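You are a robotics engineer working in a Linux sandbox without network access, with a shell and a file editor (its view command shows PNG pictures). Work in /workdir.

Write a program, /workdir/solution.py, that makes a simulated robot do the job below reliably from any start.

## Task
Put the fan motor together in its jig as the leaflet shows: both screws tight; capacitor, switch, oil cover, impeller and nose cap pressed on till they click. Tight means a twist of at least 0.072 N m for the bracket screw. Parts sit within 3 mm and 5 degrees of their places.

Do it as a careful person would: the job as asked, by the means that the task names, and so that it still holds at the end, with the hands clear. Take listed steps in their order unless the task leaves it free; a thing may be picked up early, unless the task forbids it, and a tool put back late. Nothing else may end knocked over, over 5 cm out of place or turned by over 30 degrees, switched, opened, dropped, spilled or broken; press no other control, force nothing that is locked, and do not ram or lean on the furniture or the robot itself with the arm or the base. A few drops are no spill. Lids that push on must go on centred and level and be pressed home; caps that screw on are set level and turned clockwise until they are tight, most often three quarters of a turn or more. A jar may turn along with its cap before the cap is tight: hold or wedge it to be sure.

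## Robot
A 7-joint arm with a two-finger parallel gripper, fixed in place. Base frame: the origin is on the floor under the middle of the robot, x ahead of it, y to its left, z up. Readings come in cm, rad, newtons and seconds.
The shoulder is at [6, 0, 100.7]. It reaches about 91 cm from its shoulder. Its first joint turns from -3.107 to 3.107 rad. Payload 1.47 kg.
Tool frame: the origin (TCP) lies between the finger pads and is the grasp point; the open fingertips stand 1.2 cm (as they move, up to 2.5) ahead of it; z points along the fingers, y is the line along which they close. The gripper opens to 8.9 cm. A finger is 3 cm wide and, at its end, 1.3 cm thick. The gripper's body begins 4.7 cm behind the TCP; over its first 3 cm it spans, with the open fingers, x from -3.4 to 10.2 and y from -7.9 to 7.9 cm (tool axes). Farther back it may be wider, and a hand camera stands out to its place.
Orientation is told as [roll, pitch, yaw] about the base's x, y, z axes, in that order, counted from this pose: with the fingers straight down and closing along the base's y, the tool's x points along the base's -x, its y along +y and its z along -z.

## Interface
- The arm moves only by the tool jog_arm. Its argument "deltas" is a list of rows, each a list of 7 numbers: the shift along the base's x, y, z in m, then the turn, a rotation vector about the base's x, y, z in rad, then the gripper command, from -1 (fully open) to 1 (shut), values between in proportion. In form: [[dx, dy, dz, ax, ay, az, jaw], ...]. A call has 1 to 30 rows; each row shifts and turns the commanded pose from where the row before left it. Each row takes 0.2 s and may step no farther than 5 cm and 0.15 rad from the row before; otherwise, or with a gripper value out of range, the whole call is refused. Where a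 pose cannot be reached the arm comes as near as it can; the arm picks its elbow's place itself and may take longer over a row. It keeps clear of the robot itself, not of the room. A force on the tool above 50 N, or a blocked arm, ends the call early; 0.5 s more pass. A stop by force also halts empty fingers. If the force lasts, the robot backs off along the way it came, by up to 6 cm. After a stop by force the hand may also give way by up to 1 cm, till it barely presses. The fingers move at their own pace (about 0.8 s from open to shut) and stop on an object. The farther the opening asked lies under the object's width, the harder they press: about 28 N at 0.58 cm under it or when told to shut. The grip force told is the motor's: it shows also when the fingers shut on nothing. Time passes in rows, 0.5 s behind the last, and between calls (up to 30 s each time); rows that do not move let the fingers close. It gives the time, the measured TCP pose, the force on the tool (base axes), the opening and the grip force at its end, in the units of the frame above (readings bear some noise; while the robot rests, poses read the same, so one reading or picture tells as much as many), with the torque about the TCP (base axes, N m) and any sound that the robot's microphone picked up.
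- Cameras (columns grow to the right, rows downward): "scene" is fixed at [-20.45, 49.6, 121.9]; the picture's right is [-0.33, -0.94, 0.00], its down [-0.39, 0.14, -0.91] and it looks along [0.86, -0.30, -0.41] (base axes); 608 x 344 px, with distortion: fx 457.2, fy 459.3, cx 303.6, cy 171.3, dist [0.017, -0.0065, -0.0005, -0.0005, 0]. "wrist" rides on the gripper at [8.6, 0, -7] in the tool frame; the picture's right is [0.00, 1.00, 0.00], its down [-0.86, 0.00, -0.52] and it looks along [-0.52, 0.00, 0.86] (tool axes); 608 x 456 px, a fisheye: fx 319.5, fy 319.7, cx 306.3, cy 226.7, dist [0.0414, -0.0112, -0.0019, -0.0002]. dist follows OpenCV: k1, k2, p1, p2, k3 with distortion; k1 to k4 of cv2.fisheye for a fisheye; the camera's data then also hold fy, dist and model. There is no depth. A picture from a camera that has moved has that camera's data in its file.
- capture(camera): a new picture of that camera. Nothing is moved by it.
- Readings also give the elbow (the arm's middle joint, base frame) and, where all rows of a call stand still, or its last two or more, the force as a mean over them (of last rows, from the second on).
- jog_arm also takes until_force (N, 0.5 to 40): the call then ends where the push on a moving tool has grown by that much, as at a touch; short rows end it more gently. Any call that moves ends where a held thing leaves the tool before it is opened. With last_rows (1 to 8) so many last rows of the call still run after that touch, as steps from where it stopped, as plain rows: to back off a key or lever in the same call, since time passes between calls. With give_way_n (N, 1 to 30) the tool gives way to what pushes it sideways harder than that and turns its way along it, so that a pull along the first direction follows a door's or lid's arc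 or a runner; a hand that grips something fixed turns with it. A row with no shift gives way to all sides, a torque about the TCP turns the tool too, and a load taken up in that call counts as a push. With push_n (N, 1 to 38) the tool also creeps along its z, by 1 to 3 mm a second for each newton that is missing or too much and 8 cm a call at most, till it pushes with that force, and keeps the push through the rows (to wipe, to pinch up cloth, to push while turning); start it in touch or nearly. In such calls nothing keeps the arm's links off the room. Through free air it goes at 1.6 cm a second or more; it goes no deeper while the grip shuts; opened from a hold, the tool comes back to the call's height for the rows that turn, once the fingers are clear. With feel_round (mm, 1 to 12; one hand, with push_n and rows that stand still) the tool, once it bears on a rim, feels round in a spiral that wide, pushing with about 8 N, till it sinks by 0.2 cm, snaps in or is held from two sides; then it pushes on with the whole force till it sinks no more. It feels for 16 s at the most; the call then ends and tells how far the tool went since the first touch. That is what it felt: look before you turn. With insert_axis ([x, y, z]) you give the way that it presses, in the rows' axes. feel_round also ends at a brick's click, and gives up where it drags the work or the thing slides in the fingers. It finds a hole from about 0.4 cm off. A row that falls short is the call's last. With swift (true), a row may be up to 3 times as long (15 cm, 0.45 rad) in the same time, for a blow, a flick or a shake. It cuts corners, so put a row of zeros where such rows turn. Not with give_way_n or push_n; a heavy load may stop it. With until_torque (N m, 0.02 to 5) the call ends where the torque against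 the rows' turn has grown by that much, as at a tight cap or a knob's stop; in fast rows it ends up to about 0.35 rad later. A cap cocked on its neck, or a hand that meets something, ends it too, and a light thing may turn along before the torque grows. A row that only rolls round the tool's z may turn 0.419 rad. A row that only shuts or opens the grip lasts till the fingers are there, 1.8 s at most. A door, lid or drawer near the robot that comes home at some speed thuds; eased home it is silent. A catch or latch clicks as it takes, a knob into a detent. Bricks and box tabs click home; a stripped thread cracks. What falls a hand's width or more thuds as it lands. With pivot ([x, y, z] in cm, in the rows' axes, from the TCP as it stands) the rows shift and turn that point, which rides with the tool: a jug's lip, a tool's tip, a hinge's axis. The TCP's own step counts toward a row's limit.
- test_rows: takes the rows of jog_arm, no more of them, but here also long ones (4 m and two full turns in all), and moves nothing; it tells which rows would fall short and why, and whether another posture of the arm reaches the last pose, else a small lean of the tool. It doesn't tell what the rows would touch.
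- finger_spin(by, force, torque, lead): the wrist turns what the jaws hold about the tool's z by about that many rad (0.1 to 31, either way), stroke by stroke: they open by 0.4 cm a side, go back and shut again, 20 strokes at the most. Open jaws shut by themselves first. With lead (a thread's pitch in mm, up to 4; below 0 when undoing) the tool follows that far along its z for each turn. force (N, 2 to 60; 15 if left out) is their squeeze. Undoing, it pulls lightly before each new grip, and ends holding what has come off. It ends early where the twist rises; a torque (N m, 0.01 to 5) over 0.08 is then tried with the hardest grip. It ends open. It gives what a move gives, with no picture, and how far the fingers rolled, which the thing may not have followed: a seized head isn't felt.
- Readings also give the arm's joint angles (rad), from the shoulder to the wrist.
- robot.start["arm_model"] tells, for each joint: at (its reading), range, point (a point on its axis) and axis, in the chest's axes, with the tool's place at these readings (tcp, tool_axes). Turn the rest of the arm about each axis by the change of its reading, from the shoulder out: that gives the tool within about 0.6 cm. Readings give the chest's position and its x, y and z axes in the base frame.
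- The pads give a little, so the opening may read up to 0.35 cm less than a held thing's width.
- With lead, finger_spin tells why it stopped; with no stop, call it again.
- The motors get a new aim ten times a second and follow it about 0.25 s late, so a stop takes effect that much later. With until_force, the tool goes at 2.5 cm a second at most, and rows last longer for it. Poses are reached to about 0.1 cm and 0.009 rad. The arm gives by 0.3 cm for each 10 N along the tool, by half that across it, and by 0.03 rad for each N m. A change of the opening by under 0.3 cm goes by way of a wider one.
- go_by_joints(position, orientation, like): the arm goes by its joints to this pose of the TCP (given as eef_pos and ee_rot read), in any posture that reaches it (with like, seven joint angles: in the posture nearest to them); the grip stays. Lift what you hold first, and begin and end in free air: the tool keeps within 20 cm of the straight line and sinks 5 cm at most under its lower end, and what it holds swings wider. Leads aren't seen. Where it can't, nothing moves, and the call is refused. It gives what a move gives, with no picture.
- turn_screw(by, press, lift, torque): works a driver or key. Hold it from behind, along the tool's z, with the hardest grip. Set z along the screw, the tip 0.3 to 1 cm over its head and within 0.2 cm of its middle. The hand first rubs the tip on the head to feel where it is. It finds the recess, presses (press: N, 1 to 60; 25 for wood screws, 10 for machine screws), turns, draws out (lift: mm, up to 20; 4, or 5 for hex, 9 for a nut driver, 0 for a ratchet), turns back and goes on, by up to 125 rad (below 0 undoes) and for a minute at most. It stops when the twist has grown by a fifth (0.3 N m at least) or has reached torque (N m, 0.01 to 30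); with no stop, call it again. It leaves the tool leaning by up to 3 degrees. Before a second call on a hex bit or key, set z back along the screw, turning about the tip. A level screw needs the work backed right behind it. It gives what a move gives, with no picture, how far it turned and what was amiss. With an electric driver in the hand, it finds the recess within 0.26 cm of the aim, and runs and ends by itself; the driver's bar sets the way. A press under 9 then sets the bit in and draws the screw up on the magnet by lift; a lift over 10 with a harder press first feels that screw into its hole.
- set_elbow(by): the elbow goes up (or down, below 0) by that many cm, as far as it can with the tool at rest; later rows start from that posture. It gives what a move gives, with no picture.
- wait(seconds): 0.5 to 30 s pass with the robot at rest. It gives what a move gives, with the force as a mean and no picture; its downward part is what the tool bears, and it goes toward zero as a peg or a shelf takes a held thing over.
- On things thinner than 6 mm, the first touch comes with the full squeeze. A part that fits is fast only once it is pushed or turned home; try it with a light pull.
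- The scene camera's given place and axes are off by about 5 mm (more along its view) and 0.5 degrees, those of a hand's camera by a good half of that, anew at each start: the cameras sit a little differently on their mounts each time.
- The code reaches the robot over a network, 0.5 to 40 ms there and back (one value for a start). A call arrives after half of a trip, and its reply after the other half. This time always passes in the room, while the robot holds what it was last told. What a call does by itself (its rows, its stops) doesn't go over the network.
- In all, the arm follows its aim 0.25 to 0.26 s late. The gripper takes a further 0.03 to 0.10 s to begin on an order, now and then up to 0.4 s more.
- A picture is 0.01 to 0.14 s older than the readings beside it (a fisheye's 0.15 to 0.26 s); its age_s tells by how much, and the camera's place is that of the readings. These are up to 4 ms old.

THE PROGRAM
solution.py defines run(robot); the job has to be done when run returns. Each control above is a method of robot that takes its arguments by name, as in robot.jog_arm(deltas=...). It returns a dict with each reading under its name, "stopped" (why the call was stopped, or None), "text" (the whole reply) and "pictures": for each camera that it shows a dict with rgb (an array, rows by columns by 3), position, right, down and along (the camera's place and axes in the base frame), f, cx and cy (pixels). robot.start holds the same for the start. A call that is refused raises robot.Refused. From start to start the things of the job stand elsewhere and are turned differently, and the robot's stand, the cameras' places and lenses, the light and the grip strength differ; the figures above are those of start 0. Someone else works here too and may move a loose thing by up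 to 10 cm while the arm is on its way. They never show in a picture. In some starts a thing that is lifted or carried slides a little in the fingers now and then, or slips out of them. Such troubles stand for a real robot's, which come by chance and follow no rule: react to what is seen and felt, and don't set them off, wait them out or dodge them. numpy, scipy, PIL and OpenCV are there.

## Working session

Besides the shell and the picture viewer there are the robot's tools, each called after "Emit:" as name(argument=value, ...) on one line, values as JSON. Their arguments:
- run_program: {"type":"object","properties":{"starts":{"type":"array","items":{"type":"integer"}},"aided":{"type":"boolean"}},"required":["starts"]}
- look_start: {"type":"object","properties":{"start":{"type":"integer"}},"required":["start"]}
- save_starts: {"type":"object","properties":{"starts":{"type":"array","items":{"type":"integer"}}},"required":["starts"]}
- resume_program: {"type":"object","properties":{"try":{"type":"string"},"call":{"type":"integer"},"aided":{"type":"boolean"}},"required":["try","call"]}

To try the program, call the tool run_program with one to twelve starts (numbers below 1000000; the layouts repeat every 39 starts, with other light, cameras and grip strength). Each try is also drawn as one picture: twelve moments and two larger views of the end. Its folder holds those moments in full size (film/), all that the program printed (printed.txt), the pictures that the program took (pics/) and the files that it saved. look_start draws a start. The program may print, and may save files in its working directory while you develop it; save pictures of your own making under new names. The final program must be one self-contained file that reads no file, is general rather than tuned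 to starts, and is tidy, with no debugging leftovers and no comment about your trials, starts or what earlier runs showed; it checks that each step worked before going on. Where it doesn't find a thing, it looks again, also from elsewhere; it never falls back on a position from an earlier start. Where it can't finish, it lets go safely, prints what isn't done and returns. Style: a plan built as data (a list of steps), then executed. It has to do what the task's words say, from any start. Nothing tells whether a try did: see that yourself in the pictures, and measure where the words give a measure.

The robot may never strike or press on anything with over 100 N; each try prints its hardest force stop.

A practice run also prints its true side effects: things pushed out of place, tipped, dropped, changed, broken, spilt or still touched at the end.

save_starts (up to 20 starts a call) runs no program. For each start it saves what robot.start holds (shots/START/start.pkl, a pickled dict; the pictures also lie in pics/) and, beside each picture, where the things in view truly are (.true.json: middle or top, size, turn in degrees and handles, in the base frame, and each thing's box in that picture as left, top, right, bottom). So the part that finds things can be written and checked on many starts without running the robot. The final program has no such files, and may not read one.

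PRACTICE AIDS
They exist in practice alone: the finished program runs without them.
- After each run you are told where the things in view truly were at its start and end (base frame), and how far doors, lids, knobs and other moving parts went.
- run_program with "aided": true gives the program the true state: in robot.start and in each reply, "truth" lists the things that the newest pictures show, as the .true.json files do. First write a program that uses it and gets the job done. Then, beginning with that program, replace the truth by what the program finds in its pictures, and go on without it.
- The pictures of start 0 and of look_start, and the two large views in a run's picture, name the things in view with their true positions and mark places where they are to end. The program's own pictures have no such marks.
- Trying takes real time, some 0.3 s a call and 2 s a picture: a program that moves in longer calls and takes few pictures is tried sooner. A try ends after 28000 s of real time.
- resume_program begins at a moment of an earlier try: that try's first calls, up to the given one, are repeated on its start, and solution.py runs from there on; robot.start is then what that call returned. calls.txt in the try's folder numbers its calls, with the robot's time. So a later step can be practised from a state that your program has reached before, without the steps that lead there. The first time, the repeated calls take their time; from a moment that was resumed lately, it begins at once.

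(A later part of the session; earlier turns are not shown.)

```bash
cd /workdir && cat src/80_work.py
```

```text
# ---------------------------------------------------------------- handling parts

@dataclass(frozen=True)
class Stocktaking:
    """Finds the bench and the things on it."""

    def __str__(self):
        return "finding the parts"


@dataclass(frozen=True)
class Fitting:
    """Puts a part on the motor. Its place is told from another part's axis and from the jig's plate."""
    part: str
    on: str
    place: tuple
    depth: float                # how far above its place it first meets the motor
    drop: float = 0.0           # how far above its place it is let go
    shaft: float = None         # down to this height it follows the rotor's shaft, however that leans
    finish: str = None          # "click" or "screw"
    snug: float = 0.0           # from this height above its place it takes a push
    straddle: float = 0.0       # the fingers' opening for pressing it

    def __str__(self):
        return f"fitting the {self.part}"


@dataclass(frozen=True)
class Aligning:
    """Turns a fitted part, by its hub, till it points along the foot bracket."""
    part: str
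    hub: float                  # the hub's width
    height: float               # above this height over the part's foot the fingers have room

    def __str__(self):
        return f"aligning the {self.part}"


PLATE = TABLE + 1.2
SCREW_TRAVEL, HEAD, TIGHT = 0.5, 0.36, 0.08
STROKE, ASTRIDE = 90 * DEG, 1.7     # the hand's roll in one stroke on a screw, and its opening between strokes
ROUNDS, STRONG_GRIP = (12, 9, 6, 3, 3, 6, 6, 9, 9), 23.5    # strokes between tries, and the squeeze that a try takes
PECKS = np.concatenate([np.zeros((2, 3))] + [radius * ring(np.arange(count) * step * DEG) for radius, count, step in
                                             ((0.06, 3, 120), (0.11, 6, 60), (0.18, 8, 135), (0.26, 9, 160))])


class Hands:
    """Takes parts, carries them and sets them down."""

    def __init__(self, cell):
        self.cell, self.arm = cell, cell.arm
        self.transfer, self.down = None, EZ     # how the part was taken, and which way was down in the tool's axes
        self.outline, self.width = None, 0.0    # its edges as the camera saw them then, and the fingers' opening

    def site(self, kind, place, without, fits=FITS):
        return Site(kind, kind.upward(place), self.cell.relief(*without), self.arm.chain, fits)

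    def pick(self, thing, transfer):
        """Takes a thing as a transfer tells, after a last look from just above it."""
        cell, arm, fit_, width = self.cell, self.arm, transfer.fits[0], transfer.grips.width
        thing.pose, grip = transfer.poses[0], transfer.grip @ pose(fit_.aside * EY)
        arm.grip(fit_.opening(width))
        cell.travel(thing.pose @ grip @ pose(-2.5 * EZ))
        view = cell.view()
        share = fit([thing], [view], cell.others(thing), (0.04, 0.04, 0, 0, 0, 0.02), (5, 4, 3, 3), worth=6)
        if cell.gone(thing, [view]) or share < 0.28:
            raise Trouble(f"the {thing.name} has moved")
        goal = thing.pose @ grip
        if arm.jog(goal, 0.15, until_force=4) and norm(arm.tool[:3, 3] - goal[:3, 3]) > 0.15:
            raise Trouble(f"the fingers met something beside the {thing.name}")
        arm.trim(goal, 0.06, 2)
        hold = inverse(arm.tool) @ thing.pose
        hold[1, 3] = inverse(transfer.grip)[1, 3]
        arm.grip(0)
        if not width - 0.45 - 0.7 * transfer.grips.endwise < arm.opening < width + 0.2 or arm.opening < 0.12:
            raise Trouble(f"the fingers did not close on the {thing.name}")
        cell.held, cell.hold, self.transfer, self.down = thing, hold, transfer, -arm.tool[2, :3]
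        view, gripped = cell.view(), Thing(thing.name, thing.kind, arm.tool @ hold)
        slack = (0.2 if fit_.aside else 0.07, 0.05, 0.04, 0, 0, 0.015)
        fit([gripped], [view], cell.others(), slack, (6, 5, 4, 3, 3, 3), self.hold_axes(-EZ), self.pinch, 6)
        cell.hold, self.outline, self.width = inverse(arm.tool) @ gripped.pose, traced(gripped, view, cell.others()), arm.opening
        if arm.jog(shifted(arm.aim, 2.5 * EZ), 0.3, until_force=12):
            raise Trouble(f"the {thing.name} is stuck")
        if not self.check_hold():
            self.land(fit_.opening(width))
            raise Trouble(f"the {thing.name} has slipped in the fingers")

    def shove(self, thing):
        """Pushes a thing out of a tight spot with the shut fingers."""
        cell, arm = self.cell, self.arm
        start, shift = plan_shove(thing, cell.relief(), cell.relief(thing), arm.chain, cell.chance)
        arm.grip(0.1)
        cell.travel(start @ pose(-2.5 * EZ))
        if arm.jog(start, 0.15, until_force=4):
            raise Trouble(f"the fingers met something beside the {thing.name}")
        arm.jog(shifted(start, shift), 0.3, until_force=6)
        thing.pose = shifted(thing.pose, 0.9 * (arm.tool - start)[:3, 3] * (1, 1, 0))
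        arm.jog(shifted(arm.aim, -0.15 * shift))
        arm.jog(arm.aim @ pose(-2.5 * EZ), 0.5)

    @property
    def pinch(self):
        return apply(self.arm.tool, EZ * (fingertip(self.arm.opening) - 0.5))

    def hold_axes(self, down):
        across = self.arm.tool[:3, 1]
        down = unit(down - across * (down @ across))
        return np.c_[cross(across, down), across, down]

    def between_pads(self, thing):
        """Would the fingers hold a thing at its pose?"""
        opening = self.arm.opening
        x, y, z = apply(inverse(self.arm.tool) @ thing.pose, thing.kind.shape.skin(0.1)).T
        return ((np.abs(x) < 1.5) & (np.abs(y) > opening / 2 - 0.15) & (z < fingertip(opening) - 0.03)).any()

    def check_hold(self):
        """Looks how the part sits in the fingers: as it did, or slid down between them, or swung round.
        Tells whether it is held well enough to be fitted."""
        cell, view = self.cell, self.cell.view()
        thing, tool = cell.held, self.arm.tool

        def tried(start, slack, down=-EZ, slide=0.0, twist=0.0):
            axes = self.hold_axes(down)
            trial = Thing(thing.name, thing.kind, nudged(start, np.r_[axes[:, 2] * slide, axes[:, 1] * twist], self.pinch),
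                          self.outline)
            share = fit([trial], [view], cell.others(), slack, (5, 4, 3, 2, 2, 2), axes, self.pinch, 12)
            return share * (not (slide or twist) or self.between_pads(trial)), trial.pose

        place, slides = tool @ cell.hold, np.arange(0.2, min(3.2, thing.kind.size + 0.2), 0.35)
        steady = tried(place, (0.02, 0.02, 0.01, 0, 0, 0.005))[0], place
        slid = max((tried(place, (0.03, 0.03, 0.3, 0, 0, 0.01), *way)
                    for way in product((-EZ, tool[:3, :3] @ self.down), slides)), key=first)
        swung = max((tried(start, (0.1, 0.05, 0.3, 0.01, 0.2, 0.03), twist=twist)
                     for start, twist in product((place, slid[1]), (-0.5, -0.2, 0.2, 0.5))), key=first)
        share, place = slid if slid[0] > 1.2 * steady[0] else steady
        straight = share > max(0.2, 0.65 * swung[0])
        if straight or swung[0] > 0.35:
            cell.hold, self.down = inverse(tool) @ (place if straight else swung[1]), -tool[2, :3]
        return straight and self.arm.opening > self.width - 0.25

    def height_over(self, place):
        return (self.arm.tool @ self.cell.hold)[2, 3] - place[2, 3]

    def let_go(self, opening):
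        """Opens the fingers and draws them back."""
        cell, arm = self.cell, self.arm
        cell.held.pose, cell.held = arm.tool @ cell.hold, None
        arm.grip(opening)
        arm.jog(arm.aim @ pose(-2.5 * EZ), 0.5)

    def lose(self):
        """Takes the held part to have fallen straight down."""
        cell, place = self.cell, self.arm.tool @ self.cell.hold
        cell.held.pose = shifted(place, -EZ * cell.relief().headroom(place, cell.held.kind.shape.skin(0.3)))
        cell.held = None

    def land(self, opening):
        """Lowers the held part till it bears, and lets it go."""
        arm, cell = self.arm, self.cell
        fall = cell.relief().headroom(arm.tool @ cell.hold, cell.held.kind.shape.skin(0.3))
        if fall > 0.7:
            arm.jog(shifted(arm.aim, (0.5 - fall) * EZ), 0.3, until_force=4)
        arm.jog(shifted(arm.aim, (TABLE - self.pinch[2]) * EZ), 0.08, until_force=2.5)
        self.let_go(opening)

    def set_down(self, goal, opening):
        """Sets the held part on the bench, with the tool at about a pose."""
        self.cell.travel(shifted(goal, 3 * EZ))
        self.check_hold()
        self.land(opening)

    def set_aside(self):
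        """Sets the held part down on a free stretch of the bench: as it can lie, or else as it is held."""
        cell = self.cell
        for grip, as_held in product((inverse(cell.hold), self.transfer.grip), (False, True)):
            grips, rests = self.transfer.grips.only(grip), [(self.arm.tool @ inverse(grip))[:3, :3]] if as_held else None
            for sites in spare_sites(cell.held.kind, cell.relief(), self.arm.chain, rests=rests):
                cost, which, fit_, site = min(((*site.best(grips, grips.way)[:, 0], site) for site in sites),
                                              key=first, default=(np.inf, 0, 0, None))
                if cost < np.inf:
                    return self.set_down(site.poses[int(which)] @ grip, FITS[int(fit_)].opening(grips.width))
        raise Trouble(f"there is no place to put the {cell.held.name} down")

    def push(self, force, depth):
        """Pushes down with a force, by a depth at most. Returns how far the hand sank."""
        before = self.arm.tool[2, 3]
        self.arm.jog(shifted(self.arm.aim, -EZ * (depth + 0.03 * force)), 0.06, until_force=force)
        return before - self.arm.tool[2, 3]

    def lower(self, path, step):
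        """Lowers the held part along a path of its poses, feeling round wherever it bears too early."""
        cell, arm, end, clicks = self.cell, self.arm, path[-1], self.arm.clicks
        tools = [place @ inverse(cell.hold) for place in path]
        if not step.drop:
            tools.append(shifted(tools[-1], -0.45 * EZ))
        heights = [tool[2, 3] for tool in tools][::-1]
        offset, centre, lowest, pecks = 0 * EZ, 0 * EZ, np.inf, 0
        arm.jog(tools[0], 0.3, until_force=4)
        arm.trim(tools[0])
        while pecks < len(PECKS):
            ahead = [tool for tool in tools if tool[2, 3] < arm.aim[2, 3] - 0.02]
            touched = any(arm.jog(shifted(tool, offset), 0.08, until_force=3) for tool in ahead)
            height = self.height_over(end)
            if step.snug and height < step.snug and arm.clicks == clicks:
                if self.push(9, height + 0.2) > 0.085 or height < 0.25 or step.shaft is not None:
                    if arm.clicks == clicks:
                        self.push(20, self.height_over(end) + 0.4)
                    if arm.clicks > clicks or step.shaft is not None:
                        return
                    break
            if not touched or height < 0.17 or arm.clicks > clicks:
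                return
            if height > step.depth + 0.6:
                break
            if height < lowest - 0.25:
                centre, lowest, pecks = offset, height, 0
            rise = 0.3 if step.snug else 0.18
            offset, pecks, z = centre + PECKS[pecks], pecks + 1, arm.tool[2, 3] + rise
            again = pose([np.interp(z, heights, [tool[i, 3] for tool in tools][::-1]) for i in (0, 1)] + [z], tools[0][:3, :3])
            arm.jog(shifted(arm.aim, rise * EZ))
            arm.jog(shifted(again, offset))
            arm.trim(shifted(again, offset), 0.035, 1)
        raise Trouble(f"the {step.part} does not go in")

    def upright_pose(self, point, opening, without, bearings):
        """A pose for the upright hand with its fingertips at a point, with the most room round it."""
        tools = pose(point + EZ * fingertip(opening), aimed(np.array(bearings), 0.0))
        joints, strain = self.arm.chain.strains(tools)
        room = sum(self.cell.relief(*without).headroom(tools, hand_points(opening), margin) > -0.25 for margin in (0, 0.3, 0.8))
        merit = np.where(np.abs(joints[:, 6]) < 2.1, room - 0.2 * strain, -9)
        if merit.max() < 0.5:
            raise Trouble("the hand has no room over the motor")
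        return tools[merit.argmax()]

    def press(self, thing, step, seat, clicks):
        """Presses a part home from above: once, and then harder till more than so many clicks have been heard."""
        arm, opening, skin = self.arm, step.straddle, thing.kind.shape.skin(0.1)
        top = apply(seat, EZ * skin[np.abs(skin[:, 1]) >= opening / 2, 2].max())
        bearings = heading(self.cell.things["foot bracket"].pose) + np.arange(4) * 90 * DEG
        goal = self.upright_pose(top, opening, [thing, self.cell.things["rotor"]][:1 + (not opening)], bearings)
        arm.grip(opening)
        self.cell.travel(shifted(goal, (thing.pose[2, 3] - seat[2, 3] + 1.5) * EZ))
        arm.trim(arm.aim)
        arm.jog(shifted(goal, -0.5 * EZ), 0.08, until_force=3)
        for force in (22, 30, 38):
            self.push(force, max(0, arm.tool[2, 3] - goal[2, 3]) + 0.3)
            arm.jog(shifted(arm.tool, 0.3 * EZ))
            if arm.clicks > clicks:
                break
        arm.jog(shifted(arm.aim, 2 * EZ))

    def feel(self, goal, opening):
        """Brings the fingertips down near a pose till they touch. Returns how far above the pose's they are then."""
        arm = self.arm
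        arm.grip(opening)
        arm.jog(shifted(goal, 0.4 * EZ), 0.3, until_force=3)
        if not arm.jog(shifted(goal, -0.7 * EZ), 0.05, until_force=2.5):
            raise Trouble("the fingertips feel nothing")
        return arm.tool[2, 3] - goal[2, 3] + fingertip(ASTRIDE) - fingertip(opening)

    def wind(self, middle, strokes):
        """Turns a screw by some strokes of the fingertips, and then tries it. Tells whether it resists as a tight
        one does, which a weak grip cannot feel; None if the fingers lost hold of it."""
        arm, resists = self.arm, None
        arm.jog(shifted(middle, 0.2 * EZ))
        with suppress(Slip):
            for count, rise in ((strokes, -0.02), (0, 0.02)):
                start = shifted(middle, rise * EZ) @ pose(yaw=-STROKE / 2)
                arm.grip(ASTRIDE)
                arm.jog(start)
                arm.trim(start)
                arm.ratchet(STROKE, count)
            arm.grip(0)
            if arm.opening > 0.3:
                strong = arm.reply["finger_force"] > STRONG_GRIP
                resists = arm.follow(start @ pose(yaw=np.linspace(0, STROKE, 5)[1:]), until_torque=TIGHT) and strong
        arm.grip(ASTRIDE)
        arm.jog(shifted(arm.aim, 0.3 * EZ))
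        arm.jog(shifted(middle, 1.5 * EZ))
        return resists

    def screw_in(self, screw):
        """Turns a screw in with the fingertips. Tells whether, with its head down, it has twice been felt to be tight."""
        cell, arm, bracket = self.cell, self.arm, self.cell.things["top bracket"]
< truncated lines 287-290 >
...ted(middle, 1.5 * EZ))
        rounds, tight = list(ROUNDS), 0
        for _ in range(2 * len(ROUNDS)):
            arm.trim(arm.aim)
            level = self.feel(middle, ASTRIDE + 0.6)
            if level > 0.35:
                raise Trouble(f"the fingers do not come down beside the {screw.name}")
            resists = self.wind(shifted(middle, level * EZ), 6 if tight else rounds[0])
            if resists is not None:
                rounds.pop(0)
            if resists is not False or not rounds:
                head = self.feel(shifted(middle, (level + 0.55) * EZ), 0.1) + 0.55
                arm.jog(shifted(middle, 1.5 * EZ))
                if head < HEAD - 0.2:
                    raise Lost(f"the {screw.name} is not in its hole")
                down = head < HEAD + 0.12
                tight += bool(resists and down)
                if tight == 2 or (down and not rounds):
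                    return tight == 2
                if not rounds:
                    break
        raise Trouble(f"the {screw.name} does not go down")

    def twirl(self, thing, step, angle):
        """Turns a part about the shaft by its hub."""
        arm, opening = self.arm, step.hub + 1.2
        spot = apply(thing.pose, step.height * EZ)
        goal = self.upright_pose(spot, step.hub, [thing], np.arange(12) * 30 * DEG)
        arm.grip(opening)
        self.cell.travel(shifted(goal, 0.3 * EZ))
        arm.trim(goal)
        arm.grip(step.hub - 0.3)
        arm.jog(goal @ pose(yaw=-angle), until_torque=0.3)
        arm.grip(opening)
        arm.jog(shifted(arm.aim, 4 * EZ))


# ---------------------------------------------------------------- the assembly

class Assembly:
    """Carries out steps, each till it is seen to be done."""

    def __init__(self, robot):
        self.cell = Cell(robot)
        self.arm, self.hands = self.cell.arm, Hands(self.cell)
        self.shunned, self.fast = {}, set()         # grips that failed, and parts that have clicked or been screwed down
        self.clicks = 0                             # the clicks that were heard before the last part was put on

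    def seat(self, step):
        things = self.cell.things
        yaw = heading(things["jig" if step.on == "jig" else "foot bracket"].pose)
        return pose((*things[step.on].pose[:2, 3], PLATE), yaw=yaw) @ pose(step.place)

    def path(self, step, axes):
        """A part's poses on its way down to where it is let go."""
        seat, heights = self.seat(step), [step.depth + 0.35, step.drop]
        if step.shaft is not None:
            heights[1:1] = [h for h in (step.shaft, step.shaft - 0.4) if h > step.drop]
        path = []
        for height in heights:
            place = seat[:3, 3] + height * EZ
            if step.shaft is not None and height >= step.shaft:
                foot, axis = self.cell.things["rotor"].pose[:3, [3, 2]].T
                place = foot + axis * (place[2] - foot[2]) / axis[2]
            path.append(pose(place, axes))
        return path

    def plan(self, thing, goal, without=()):
        """The next transfer that brings a thing nearer to a pose, as if some things were not there,
        and whether it ends there."""
        start = self.hands.site(thing.kind, thing.pose, [thing, *without], FITS + DRAWING_FITS)
        end = self.hands.site(thing.kind, goal, [thing, *without])
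        return plan_transfer(thing.kind, start, end, self.shunned.get(thing.name, ()))

    def plan_removal(self, thing, avoided):
        """A transfer that takes a thing to a free stretch of the bench, away from some points."""
        start = self.hands.site(thing.kind, thing.pose, [thing], FITS + DRAWING_FITS)
        for sites in spare_sites(thing.kind, self.cell.relief(), self.arm.chain, avoided) if start.has_grip() else ():
            best = Transfer()
            for site in sorted(sites, key=lambda site: abs(site.poses[0, 2, 2] - start.poses[0, 2, 2]))[:12]:
                found = best_transfer(thing.kind, start, site, best.cost - 0.3, self.shunned.get(thing.name, ()))
                best = found if found.grips else best
            if best.grips:
                return best
        return Transfer()

    def obstacle(self, thing, goal, cost):
        """A loose part whose removal makes a thing's transfer possible or much easier, or None."""
        spots = np.array([thing.middle, apply(goal, thing.kind.middle)])
        near = [(norm((other.middle - spots)[:, :2]).min() - 0.5 * other.kind.size, other) for other in self.cell.loose
                if other is not thing and other.kind is not SCREWDRIVER]
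        near = [other for gap, other in sorted(near, key=first) if gap < 12]
        if not near or self.plan(thing, goal, near)[0].cost > min(cost - 1.5, 99):
            return None
        movable = []
        for other in near[:5]:
            if self.plan_removal(other, spots).grips:
                movable.append(other)
                if self.plan(thing, goal, [other])[0].cost < min(cost - 1.5, 99):
                    return other
        return movable[0] if len(movable) > 1 and self.plan(thing, goal, movable)[0].cost < cost == np.inf else None

    @contextmanager
    def trying(self, thing, transfer):
        """Shuns a transfer's grip from now on if it leads to trouble."""
        try:
            yield
        except Trouble:
            self.shunned.setdefault(thing.name, []).append(transfer.grip)
            raise

    def fetch(self, thing, goal):
        """Makes the next move that brings a thing nearer to a pose. Once the hand holds it for that pose,
        returns the transfer."""
        cell = self.cell
        for other in [other for other in cell.loose if other is not thing and cell.gone(other, cell.seen)]:
            cell.locate(other.name)
        bare, skin = Relief(cell.bench, cell.room.leaflet), thing.kind.shape.skin(0.3)
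        obstacle = next((other for other in cell.loose if other is not thing and other.kind is not SCREWDRIVER
                         and bare.adding([other]).headroom(shifted(goal, 0.2 * EZ), skin, 0.3) < 0), None)
        transfer, direct = (Transfer(), False) if obstacle else self.plan(thing, goal)
        if not obstacle and transfer.cost > 4.5:
            obstacle = self.obstacle(thing, goal, transfer.cost)
        if obstacle:
            avoided = np.array([thing.middle, apply(goal, thing.kind.middle)])
            thing = cell.locate(obstacle.name)
            transfer, direct = self.plan_removal(thing, avoided), False
        if not transfer.grips and not (thing.on_edge and thing.kind.size > 3):
            transfer, direct = self.plan_removal(thing, [thing.middle]), False
        if not transfer.grips:
            return self.hands.shove(thing)
        with self.trying(thing, transfer):
            self.hands.pick(thing, transfer)
            if not direct:
                self.hands.set_down(transfer.poses[1] @ inverse(cell.hold), transfer.opening(1))
        return transfer if direct else None

    def put_on(self, thing, step, transfer):
        """Brings the held part down on its place and lets it go. One that slips out over it may have fallen into it."""
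        cell, arm, hands = self.cell, self.arm, self.hands
        path, self.clicks = self.path(step, transfer.poses[1][:3, :3]), arm.clicks
        try:
            cell.travel(shifted(path[0], 1.2 * EZ) @ inverse(cell.hold))
            if not hands.check_hold():
                raise Trouble(f"the {thing.name} does not sit in the fingers as it should")
            hands.lower(path, step)
        except Slip:
            off = (arm.tool @ cell.hold - path[-1])[:3, 3]
            if norm(off[:2]) < 0.8 and (thing.kind is not SCREW or off[2] < step.depth - 0.3):
                cell.fitted.append(thing)
            raise
        cell.fitted.append(thing)
        hands.let_go(transfer.opening(1))

    def follow_motor(self, views, parts):
        """Fits the parts that are on the motor to some views: the foot bracket has play in the jig."""
        others, before = self.cell.others(), parts[0].pose
        fit(parts[:1], views, others, (0.2, 0.2, 0, 0, 0, 0.04), (6, 4, 3, 2, 1.5, 1, 1))
        for part in parts[1:]:
            part.pose = parts[0].pose @ inverse(before) @ part.pose
            if part.kind is ROTOR:
                fit([part], views, others, (0.03, 0.03, 0, 0.05, 0.05, 0), (6, 4, 3, 2, 1.5, 1), about=part.pose[:3, 3])
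            else:
                fit([part], views, others, (0.05, 0.05, 0, 0, 0, 0.01), (2, 1.5, 1))

    def inspect(self, step, raised=0.35):
        """Looks at the motor from two sides, or more while in doubt, and makes sure that a part is in its place,
        or raised above it by so much at most."""
        cell, thing = self.cell, self.cell.things[step.part]
        spot, folds = apply(self.seat(step), thing.kind.middle), thing.kind.folds or np.inf
        views = cell.look_round(spot, 19, 1, cell.fitted)
        while len(views) < 4:
            views.append(cell.look_at(spot, 19, unlike=views, without=cell.fitted))
            if cell.fitted[0] is not thing:
                self.follow_motor(views, cell.fitted[:-1])
            seat, trials = self.seat(step), []
            spin = heading(thing.pose) - wrap(heading(thing.pose) - heading(seat), 2 * np.pi / min(folds, 360))
            for height in np.arange(-SCREW_TRAVEL * (thing.kind is SCREW), step.depth + 0.3, 0.5):
                trial = Thing(thing.name, thing.kind, pose(seat[:3, 3] + height * EZ, yaw=spin))
                share = fit([trial], views, cell.others(thing), (0.15, 0.15, 0.3, 0.05, 0.05, 0.05), (5, 4, 3, 2, 1.5, 1))
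                off = inverse(seat) @ trial.pose
                placed = norm(off[:2, 3]) < 0.3 and off[2, 2] > np.cos(8 * DEG) and off[2, 3] < raised
                trials.append((share * colour_match(trial, views, cell.others(thing)) * (1 + 0.15 * placed), placed, trial))
            score, placed, trial = max(trials, key=first)
            if placed and score > 0.14:
                break
        cell.seen, placed, off = views, placed and score > 0.1, inverse(seat) @ trial.pose
        if thing.kind is SCREW:
            thing.pose = shifted(seat, -EZ * SCREW_TRAVEL * (thing in self.fast))
        elif not placed and thing in self.fast:
            thing.pose = pose(seat[:3, 3], yaw=spin)
        elif not placed:
            thing.pose = trial.pose if score > 0.1 else thing.pose
            raise Lost(f"the {thing.name} is not in its place")
        elif thing.kind is ROTOR or off[2, 3] > 0.35:
            thing.pose = trial.pose
        else:
            thing.pose = pose((*trial.pose[:2, 3], seat[2, 3]), yaw=heading(trial.pose))

    def finish(self, step):
        """Makes a part fast that has been let go on the motor, and checks it."""
        thing, clicked = self.cell.things[step.part], self.arm.clicks > self.clicks
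        if step.finish == "screw":
            self.inspect(step)
            if not self.hands.screw_in(thing):
                print(f"The {thing.name} could not be felt to be tight.")
        if step.finish == "click" and not clicked:
            self.inspect(step, step.snug)
        if step.finish == "click" and (step.shaft is None or not clicked):
            self.hands.press(thing, step, self.seat(step), self.clicks)
        if step.finish == "screw" or (step.finish == "click" and self.arm.clicks > self.clicks):
            self.fast.add(thing)
        self.inspect(step)

    def take_stock(self, _):
        self.cell.take_stock(self.cell.learn_bench())
        return True

    def fit_part(self, step):
        """Makes the next move with a part. Tells whether it is fast in its place."""
        if self.cell.things.get(step.part) not in self.cell.fitted:
            thing = self.cell.locate(step.part)
            transfer = self.fetch(thing, shifted(self.seat(step), step.drop * EZ))
            if not transfer:
                return False
            with self.trying(thing, transfer):
                self.put_on(thing, step, transfer)
        self.finish(step)
        return True

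    def align(self, step):
        """Looks which way a fitted part points, and turns it if need be. Tells whether it pointed the right way."""
        cell, thing = self.cell, self.cell.things[step.part]
        views, period = cell.look_round(thing.middle, 24, 2, cell.fitted), 2 * np.pi / thing.kind.folds
        self.follow_motor(views, cell.fitted)
        trials = [Thing(thing.name, thing.kind, thing.pose @ pose(yaw=yaw)) for yaw in np.arange(0, period, 6 * DEG)]
        shares = [fit([trial], views, cell.others(thing), (0.1, 0.1, 0.05, 0, 0, 0.1), (8, 6, 4, 3, 2, 1)) for trial in trials]
        if max(shares) < 0.25:
            raise Trouble(f"the {thing.name} is not to be seen in its place")
        thing.pose = trials[np.argmax(shares)].pose
        off = wrap(heading(cell.things["foot bracket"].pose) - heading(thing.pose), period)
        if abs(off) > 2.5 * DEG:
            self.hands.twirl(thing, step, off)
        return abs(off) <= 2.5 * DEG

    def recover(self):
        """Frees the hand after trouble."""
        cell, arm = self.cell, self.arm
        arm.call("wait", seconds=1.0)
        if cell.held and arm.opening > 0.12:
            self.hands.set_aside()
            return
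        if cell.held:
            self.hands.lose()
        arm.grip(arm.opening + 0.8)
        arm.jog(arm.aim @ pose(-2 * EZ), 0.5)

    def carry_out(self, step):
        """Makes a step's moves till it is done, and starts afresh after trouble."""
        cell, troubles = self.cell, 0
        move = {Stocktaking: self.take_stock, Fitting: self.fit_part, Aligning: self.align}[type(step)]
        for _ in range(24):
            try:
                if troubles and cell.held:
                    self.recover()
                if move(step):
                    return
            except (Trouble, ValueError) as trouble:
                print(f"Trouble in {step}: {trouble}.")
                troubles += 5 if isinstance(trouble, Missing) else 1
                if isinstance(trouble, Lost) and cell.fitted[-1] not in self.fast:
                    cell.fitted.pop()
                if isinstance(trouble, Slip) and cell.held:
                    self.hands.lose()
                if troubles > 9:
                    raise
                if not cell.held and not isinstance(trouble, NoWay):
                    with suppress(Trouble):
                        self.recover()
        raise Trouble(f"{step} comes to no end")

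    def stand_clear(self):
        """Puts down what the hand holds and takes the hand away from the bench."""
        cell, arm = self.cell, self.arm
        if cell.held:
            with suppress(Trouble):
                self.recover()
        with suppress(Trouble):
            if cell.held:
                self.hands.land(arm.opening + 0.8)
            if cell.room:
                cell.travel(cell.bench @ pose((-2, -6, 24), aimed(90 * DEG, 0.0)))
```

```bash
cd /workdir && cat src/10_geometry.py src/20_kit.py
```

```text
"""Puts the fan motor together in its jig.

Lengths are in cm, angles in rad, and poses are 4 x 4 matrices in the robot's base frame.
"""

from contextlib import contextmanager, suppress
from copy import copy
from dataclasses import dataclass
from functools import cache, cached_property, reduce
from itertools import islice, product
from operator import itemgetter

import cv2
import numpy as np
from scipy.spatial import cKDTree
from scipy.spatial.transform import Rotation

EX, EY, EZ = np.eye(3)
DEG = np.pi / 180
first = itemgetter(0)


class Trouble(Exception):
    """Something did not go as it should."""


class NoWay(Trouble):
    """A move cannot be made."""


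class Slip(Trouble):
    """What the fingers held has left them."""


class Lost(Trouble):
    """A part is not where it was put."""


class Missing(Trouble):
    """A part is nowhere to be seen."""


# ---------------------------------------------------------------- geometry

def norm(v):
    return np.linalg.norm(v, axis=-1)


def unit(v):
    v = np.asarray(v, float)
    return v / (norm(v)[..., None] + 1e-12)


def cross(a, b):
    a, b = np.asarray(a), np.asarray(b)
    return a[..., [1, 2, 0]] * b[..., [2, 0, 1]] - a[..., [2, 0, 1]] * b[..., [1, 2, 0]]


def turn(vector):
    vector = np.asarray(vector, float)
    return Rotation.from_rotvec(vector.reshape(-1, 3)).as_matrix().reshape(vector.shape + (3,))


def turn_between(a, b):
    """The rotation vector that takes the axes of pose a to those of pose b."""
    return Rotation.from_matrix(b[..., :3, :3] @ a[..., :3, :3].swapaxes(-1, -2)).as_rotvec()


def shortest_turn(a, b):
    """The rotation matrix that takes direction a to direction b."""
    a, b = unit(a), unit(b)
    axis = cross(a, b)
    return turn(np.arctan2(norm(axis), a @ b) * (unit(axis) if norm(axis) > 1e-6 else EX))


def wrap(angle, period=2 * np.pi):
    return (angle + period / 2) % period - period / 2


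def pose(place=(0, 0, 0), axes=np.eye(3), yaw=0.0):
    """A pose, or a stack of poses: the axes turned about the vertical and set at a place."""
    place, axes = np.asarray(place, float), turn(np.multiply.outer(yaw, EZ)) @ axes
    m = np.zeros(np.broadcast_shapes(place.shape[:-1], axes.shape[:-2]) + (4, 4))
    m[..., :3, :3], m[..., :3, 3], m[..., 3, 3] = axes, place, 1
    return m


def inverse(m):
    return np.linalg.inv(m)


def apply(m, points):
    points = np.asarray(points)
    if points.ndim == 1:
        return m[..., :3, :3] @ points + m[..., :3, 3]
    return points @ m[..., :3, :3].swapaxes(-1, -2) + m[..., None, :3, 3]


def shifted(m, by):
    return pose(m[..., :3, 3] + by, m[..., :3, :3])


def nudged(m, step, about):
    """The pose m after a shift by step[:3] and a turn by step[3:] about a point."""
    r = turn(step[3:])
    return pose(about + r @ (m[:3, 3] - about) + step[:3], r @ m[:3, :3])


def between(a, b, shares):
    """Poses on the straight way from pose a to pose b."""
    return pose(a[:3, 3] + np.outer(shares, b[:3, 3] - a[:3, 3]), turn(np.outer(shares, turn_between(a, b))) @ a[:3, :3])


def heading(m):
    return np.arctan2(m[..., 1, 0], m[..., 0, 0])


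def roll_pitch_yaw(axes):
    yaw = heading(axes)
    rest = turn(-yaw * EZ) @ axes
    return np.array([np.arctan2(-rest[1, 2], rest[1, 1]), np.arctan2(-rest[2, 0], rest[0, 0]), yaw])


def ring(angles):
    return np.stack([np.cos(angles), np.sin(angles), np.zeros_like(angles)], -1)


def fractions(length, spacing):
    count = max(1, round(length / spacing))
    return (np.arange(count) + 0.5) / count


def span(a, b, spacing):
    return np.linspace(a, b, int(np.ceil(abs(b - a) / spacing)) + 1)


def lattice(*axes):
    return np.stack(np.meshgrid(*axes, indexing="ij"), -1).reshape(-1, len(axes))


def mirrored(boxes, axis=0):
    """The boxes and their mirror images."""
    boxes = np.array(boxes, float).reshape(-1, 3, 2)
    other = boxes.copy()
    other[:, axis] = -boxes[:, axis, ::-1]
    return np.concatenate([boxes, other]).reshape(-1, 6).tolist()


class Shape:
    """A solid of boxes (x0, x1, y0, y1, z0, z1), rods along z (x, y, radius, z0, z1), balls (z, radius)
    and thin sheets (their outlines). Bores are rods that only add edges, lumps are rods without edges."""

    def __init__(self, boxes=(), rods=(), bores=(), lumps=(), balls=(), sheets=()):
        self.boxes = np.array(boxes, float).reshape(-1, 3, 2)
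        self.rods, self.crisp = np.array([*rods, *lumps], float).reshape(-1, 5), rods
        self.bores, self.balls, self.sheets = bores, balls, sheets

    def distance(self, points):
        """The signed distance of points from the solid, sheets apart."""
        p = points[..., None, :]
        x, y, radius, z0, z1 = self.rods.T
        beyond = [np.maximum(self.boxes[:, :, 0] - p, p - self.boxes[:, :, 1]),
                  np.stack([np.hypot(p[..., 0] - x, p[..., 1] - y) - radius,
                            np.maximum(z0 - p[..., 2], p[..., 2] - z1)], -1)]
        found = [norm(d.clip(0)) + d.max(-1).clip(None, 0) for d in beyond]
        return np.concatenate(found + [norm(p - z * EZ) - r for z, r in self.balls], -1).min(-1)

    def hides(self, points, eye):
        """Which of the points does the solid hide from the eye?"""
        p = points[:, None, :]
        d = np.where(np.abs(eye - p) < 1e-9, 1e-9, eye - p)
        a, b = (self.boxes[:, :, 0] - p) / d, (self.boxes[:, :, 1] - p) / d
        hidden = (np.minimum(a, b).max(-1).clip(0) < np.maximum(a, b).min(-1).clip(None, 1)).any(1)
        off, flat = p[..., :2] - self.rods[:, :2], d[..., :2]
        aa, ab = (flat ** 2).sum(-1), (off * flat).sum(-1)
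        root = np.sqrt((ab ** 2 - aa * ((off ** 2).sum(-1) - self.rods[:, 2] ** 2)).clip(0))
        a, b = (self.rods[:, 3] - p[..., 2]) / d[..., 2], (self.rods[:, 4] - p[..., 2]) / d[..., 2]
        hidden |= (np.maximum((-ab - root) / aa, np.minimum(a, b)).clip(0)
                   < np.minimum((-ab + root) / aa, np.maximum(a, b)).clip(None, 1)).any(1)
        p, d = p[:, 0], d[:, 0]
        for z, radius in self.balls:
            nearest = (((z * EZ - p) * d).sum(1) / (d * d).sum(1)).clip(0, 1)
            hidden |= norm(p + nearest[:, None] * d - z * EZ) < radius
        for outline in self.sheets:
            middle = outline.mean(0)
            normal = np.linalg.svd(outline - middle)[2][2]
            meet = p + (((middle - p) @ normal) / (d @ normal))[:, None] * d
            sides = cross(np.roll(outline, -1, 0) - outline, meet[:, None] - outline) @ normal
            hidden |= ((sides > 0).all(1) | (sides < 0).all(1)) & (((meet - p) * unit(d)).sum(1) > 0.4)
        return hidden

    @cache
    def creases(self, spacing):
        found = []
        for box, axis, sj, sk in product(self.boxes, range(3), (0, 1), (0, 1)):
            j, k = (axis + 1) % 3, (axis + 2) % 3
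            length = box[axis, 1] - box[axis, 0]
            along = box[axis, 0] + length * fractions(length, spacing)
            p, out = np.empty((len(along), 3)), np.zeros(3)
            p[:, axis], p[:, j], p[:, k] = along, box[j, sj], box[k, sk]
            out[j], out[k] = 2 * sj - 1, 2 * sk - 1
            found.append((p, np.eye(3)[axis], out))
        for rounds, sign in ((self.crisp, 1), (self.bores, -0.2)):
            for x, y, radius, z0, z1 in rounds:
                out = ring(2 * np.pi * fractions(max(2 * np.pi * radius, 8 * spacing), spacing))
                found += [(out * radius + (x, y, z), cross(EZ, out), out * sign + EZ * up)
                          for z, up in ((z0, -1), (z1, 1))]
        for outline in self.sheets:
            found += [(a + fractions(norm(b - a), spacing)[:, None] * (b - a), unit(b - a), 0 * EZ)
                      for a, b in zip(outline[:-1], outline[1:])]
        return self._joined(found)

    @staticmethod
    def _joined(found):
        return [np.concatenate([np.broadcast_to(f[i], f[0].shape) for f in found]) for i in range(3)]

    def edges(self, eye, spacing):
        """Points on the edges and outlines that the eye sees, and the edges' directions there."""
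        found = [self.creases(spacing)]
        for x, y, radius, z0, z1 in self.crisp:
            towards = np.arctan2(eye[1] - y, eye[0] - x)
            half = np.arccos(min(1, radius / (np.hypot(eye[0] - x, eye[1] - y) + 1e-9)))
            heights = z0 + (z1 - z0) * fractions(z1 - z0, spacing)
            found += [(out * radius + (x, y, 0) + heights[:, None] * EZ, EZ, out)
                      for out in ring(towards + np.array([-half, half]))]
        for z, radius in self.balls:
            ray = eye - z * EZ
            sine = min(1, radius / norm(ray))
            round_it = ring(2 * np.pi * fractions(2 * np.pi * radius, spacing)) @ shortest_turn(EZ, ray).T
            out = round_it * np.sqrt(1 - sine ** 2) + unit(ray) * sine
            found.append((out * radius + z * EZ, cross(unit(ray), round_it), out))
        points, tangents, out = self._joined(found)
        seen = ~self.hides(points + 0.02 * out, eye)
        return points[seen], tangents[seen], out[seen]

    @cache
    def skin(self, spacing):
        """Points spread over the surface, corners and rims included."""
        def circle(radius, x, y, z):
            count = max(2 * np.pi * radius, 6 * spacing) if radius > 0 else 0
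            return ring(2 * np.pi * fractions(count, spacing)) * radius + (x, y, z)

        found = []
        for box in self.boxes:
            p = lattice(*[span(*side, spacing) for side in box])
            found.append(p[((p == box[:, 0]) | (p == box[:, 1])).any(1)])
        for x, y, radius, z0, z1 in self.rods:
            found += [circle(radius, x, y, z) for z in span(z0, z1, spacing)]
            found += [circle(r, x, y, z) for r in span(0, radius, spacing)[:-1] for z in (z0, z1)]
        for z, radius in self.balls:
            found += [circle(radius * np.sin(a), 0, 0, z + radius * np.cos(a))
                      for a in span(0, np.pi, spacing / radius)]
        for outline in self.sheets:
            rim = np.concatenate([np.linspace(a, b, int(norm(b - a) / spacing) + 2)[:-1]
                                  for a, b in zip(outline, np.roll(outline, -1, 0))])
            found += [rim + t * (outline.mean(0) - rim) for t in span(0, 0.97, spacing / 3)]
        points = np.concatenate(found)
        return points[self.distance(points) > -0.02]

    @cached_property
    def pieces(self):
        """Clouds of points whose convex hulls make up the shape."""
        circle = ring(np.arange(12) * 30 * DEG)
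        return ([lattice(*box) for box in self.boxes] + list(self.sheets)
                + [np.r_[circle * r + (x, y, z0), circle * r + (x, y, z1)] for x, y, r, z0, z1 in self.rods]
                + [Shape(balls=[ball]).skin(0.5) for ball in self.balls])


# ---------------------------------------------------------------- the kit

TABLE = 74.0
BENCH_FRONT, BENCH_RIGHT = -11.4, 30.0

# Each colour is a stretch in (log red/green, log blue/green), counted from the bench top's, and its spread.
PALETTE = {
    "bench": ((-0.02, -0.02), (0.01, 0.0), 0.03),
    "grey": ((0.11, 0.07), (0.2, 0.12), 0.035),
    "wood": ((0.3, -0.12), (0.47, -0.33), 0.055),
    "copper": ((0.35, 0.02), (0.8, -0.35), 0.07),
    "brass": ((0.22, -0.4), (0.5, -1.5), 0.11),
    "red": ((0.65, 0.05), (2.2, 0.1), 0.08),
    "blue": ((-0.05, 0.35), (-0.6, 1.0), 0.1),
    "teal": ((-0.22, 0.09), (-1.4, 0.09), 0.04),
    "green": ((-0.15, -0.25), (-0.5, -0.7), 0.09),
}


@dataclass(eq=False)
class Kind:
    """What a kind of thing looks like and how it can lie."""
    shape: Shape
    colours: tuple = ()
    downs: tuple = ((0, 0, -1),)    # its own directions that can point down when it rests, the commonest first
    folds: int = 1                  # how many ways round its z are alike; 0 for a round thing
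    reversible: bool = False        # the same upside down
    marks: tuple = ()               # spots of another colour
    tinted: Shape = None            # the pieces that have the colours, if not all have them

    @cached_property
    def middle(self):
        return EZ * (self.tinted or self.shape).skin(0.1)[:, 2].mean()

    @cached_property
    def size(self):
        return norm(self.shape.skin(0.3) - self.middle).max()

    def turned(self, place, vector):
        """A pose turned about the thing's middle, in its own axes."""
        return place @ pose(self.middle, turn(vector)) @ pose(-self.middle)

    def upward(self, place):
        """A pose, turned over if that makes no difference and brings its z up."""
        return self.turned(place, np.pi * EY) if self.reversible and place[2, 2] < 0 else place

    @cached_property
    def probes(self):
        """Points on the thing, and points just outside it."""
        shape = self.tinted or self.shape
        chance, skin = np.random.default_rng(0), shape.skin(0.1)
        for x, y, radius, _, _ in shape.bores:
            skin = skin[np.hypot(skin[:, 0] - x, skin[:, 1] - y) > radius * (radius > 0.5)]
        around = chance.uniform(skin.min(0) - 0.7, skin.max(0) + 0.7, (6000, 3))
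        away = cKDTree(skin).query(around)[0]
        around = around[(away > 0.3) & (away < 0.7) & (shape.distance(around) > 0)]
        return chance.choice(skin, 140, replace=False).astype(np.float32), around[:140].astype(np.float32)


def corner_screws(x, y, top):
    return [(sx * (x - 0.6), sy * (y - 0.6), 0.26, top - 0.05, top + 0.02) for sx in (-1, 1) for sy in (-1, 1)]


def pair(x, y, radius, z0, z1, middle=0.0):
    return [(middle - x, y, radius, z0, z1), (middle + x, y, radius, z0, z1)]


def tube(radius, bore, height):
    return Shape(rods=[(0, 0, radius, 0, height)], bores=[(0, 0, bore, 0, height)])


UPRIGHT, UPENDED, SIDEWAYS = (0, 0, -1), (0, 0, 1), (0, -1, 0)
BLADE = np.array([(1.5, 0.9, 1.1), (3.4, 2.6, 1.17), (4.38, 3.04, 1.14), (5.7, 2.5, 1.06), (6.57, 0.93, 0.76),
                  (6.57, -0.93, 0.53), (5.7, -2.5, 0.33), (4.38, -3.04, 0.2), (3.4, -2.6, 0.19), (1.5, -0.9, 0.2)])

JIG = Kind(Shape([(-6.98, 6.98, -6.47, 6.47, 0, 1.2)] + mirrored([
    (1.38, 6, 2.36, 3.24, 1.2, 1.8), (5.14, 6, -3.25, 2.36, 1.2, 1.8), (4.02, 5.14, -3.25, -2.35, 1.2, 1.8)]),
    bores=corner_screws(6.98, 6.47, 1.2)))
HOLDER = Kind(Shape([(-7.52, 7.52, -2.27, 2.27, 0, 2.07)], pair(2.15, 0, 0.36, 2.07, 3.04, 2.64),
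                    [(-4.52, 0, 0.55, 0, 2.07)] + corner_screws(7.5, 2.25, 2.07)))
STRIP = Kind(Shape([(-6.02, 6.02, -1.52, 1.52, 0, 1.17)], bores=corner_screws(6, 1.5, 1.17)
                   + pair(0.7, 0, 0.21, 0, 1.17, -2.73) + pair(0.5, 0, 0.21, 0, 1.17, 3.15)))
SCREWDRIVER = Kind(Shape(rods=[(0, 0, 1.52, 1.75, 5.9), (0, 0, 1.19, 7.9, 10), (0, 0, 0.27, 10, 19), (0, 0, 0.27, 19, 20.1)],
                         lumps=[(0, 0, 1.33, 5.9, 7.9)], balls=[(1.45, 1.5), (20.13, 0.27)]),
                   ("green",), ((0, -1, 0.068),), 0, marks=(((0, 0, 4), "grey"), ((0, 0, 13), "grey"), ((0, 0, 17), "grey")),
                   tinted=Shape(rods=[(0, 0, 1.3, 0.2, 1.7), (0, 0, 1.19, 8, 10.1)]))
FOOT = Kind(Shape(
    [(-4.98, 4.98, -2.19, 2.19, 0, 1.21), (-1.67, 1.67, -5.37, -2.19, 0, 0.42), (-1.52, 1.52, -5.31, -3.68, 0.42, 1.28),
     (-1.18, 1.18, 2.19, 5.38, 0, 0.42), (-1.12, 1.12, 3.81, 5.38, 0.42, 1.28)],
    pair(4, 0, 0.59, 1.97, 5.59) + pair(4, 0, 0.86, 1.21, 1.97),
    [(0, 0, 0.94, 0.4, 1.21)] + pair(4, 0, 0.23, 4, 5.59) + pair(0.71, -4.5, 0.22, 0.6, 1.28)
    + pair(0.5, 4.6, 0.22, 0.6, 1.28)),
    ("grey", "brass"), (UPRIGHT, (0, 0.63, 0.78), (0, -0.63, 0.78)), marks=(((0, 4.6, 1), "brass"), ((0, -4.5, 1), "grey")))
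CAPACITOR = Kind(Shape([(-1.68, 1.68, -0.71, 0.71, 0.68, 3.17)], pair(0.7, 0, 0.08, 0, 0.68)),
                 ("grey",), (SIDEWAYS, (1, 0, 0), UPENDED), 2, marks=(((-0.7, 0, 0.2), "speck"), ((0.7, 0, 0.2), "speck")))
SWITCH = Kind(Shape([(-1, 1, -0.75, 0.75, 0.68, 2.67)], pair(0.5, 0, 0.08, 0, 0.68) + [(0, 0, 0.31, 2.67, 3.17)]),
              ("brass",), (SIDEWAYS, (1, 0, 0)), 2,
              marks=(((0, 0, 3), "grey"), ((-0.5, 0, 0.2), "speck"), ((0.5, 0, 0.2), "speck")))
PLAIN_BUSH = Kind(tube(0.87, 0.55, 1.6), ("brass",), (UPRIGHT, SIDEWAYS), 0, True)
STATOR = Kind(Shape(rods=pair(4, 0, 0.94, 0.67, 2.87),
                    lumps=[(0, 0, 2.72, 0.47, 3.06), *((x, y, 0.3, 0, 3.55) for x, y, _ in 2.15 * ring(np.arange(8) * 45 * DEG))],
                    bores=pair(4, 0, 0.72, 0.67, 2.87) + [(0, 0, 1.55, 0.3, 3.25), (0, 0, 2.67, 0.3, 3.25)]),
              ("grey", "copper"), (UPRIGHT, *((roll, -1, 0) for roll in (0.2, -0.2, 0.49, -0.49))), 2, True,
              (((0, 2.1, 3.3), "copper"), ((0, -2.1, 3.3), "copper")))
ROTOR = Kind(Shape(rods=[(0, 0, 0.5, 0, 1.63), (0, 0, 1.35, 1.63, 3.84), (0, 0, 0.49, 3.84, 7.32),
                         (0, 0, 0.29, 7.32, 10.6)]), ("grey",), (UPRIGHT, SIDEWAYS, (0, -1, 0.157)), 0)
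SPACER = Kind(tube(0.8, 0.53, 1.02), ("red",), (UPRIGHT, SIDEWAYS), 0, True)
TOP_BRACKET = Kind(Shape([(-5, 5, -1.5, 1.5, 0.55, 1.33)], lumps=pair(4, 0, 0.9, 0, 0.55),
                         bores=[(0, 0, 0.91, 0.55, 1.33)] + pair(4, 0, 0.32, 0.55, 1.33)),
                   ("grey",), (UPRIGHT, UPENDED, SIDEWAYS), 2)
SCREW = Kind(Shape(rods=[(0, 0, 0.24, 0.08, 1.63), (0, 0, 0.43, 1.63, 1.99)], lumps=[(0, 0, 0.2, 0, 0.08)]),
             ("speck",), (UPRIGHT, UPENDED, (0, -1, -0.123)), 0)
FLANGED_BUSH = Kind(Shape(rods=[(0, 0, 0.84, 0, 0.9), (0, 0, 1.25, 0.9, 1.71)], bores=[(0, 0, 0.54, 0, 1.71)]),
                    ("brass",), (UPRIGHT, UPENDED, SIDEWAYS, (0, -1, -0.45)), 0)
OIL_COVER = Kind(Shape(rods=[(0, 0, 1.6, 0, 1.22)], bores=[(0, 0, 0.53, 0.85, 1.22), (0, 0, 1.32, 0, 0.85)]),
                 ("blue",), (UPRIGHT, UPENDED, SIDEWAYS), 0)
IMPELLER = Kind(Shape(rods=[(0, 0, 1.6, 0, 2.18)], bores=[(0, 0, 0.37, 0, 2.18)],
                      sheets=[BLADE @ turn(EZ * a * DEG).T for a in (0, 120, 240)]), ("teal",), (UPRIGHT, UPENDED), 3)
NOSE_CAP = Kind(Shape(rods=[(0, 0, 1.11, 0, 1.1)], balls=[(1.08, 1.06)]), ("grey",), (UPRIGHT, SIDEWAYS), 0)

FIXTURES = {"jig": (JIG, (0, 0)), "holder": (HOLDER, (17.535, 9.99)), "strip": (STRIP, (16.53, 4.29))}

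# The loose things, in the order in which they are looked for: a found one explains its part of the pictures.
LOOSE = {"impeller": IMPELLER, "oil cover": OIL_COVER, "spacer": SPACER, "foot bracket": FOOT,
         "screwdriver": SCREWDRIVER, "stator": STATOR, "top bracket": TOP_BRACKET, "rotor": ROTOR,
         "flanged bush": FLANGED_BUSH, "plain bush": PLAIN_BUSH, "switch": SWITCH, "capacitor": CAPACITOR, "nose cap": NOSE_CAP,
         "first screw": SCREW, "second screw": SCREW}
```

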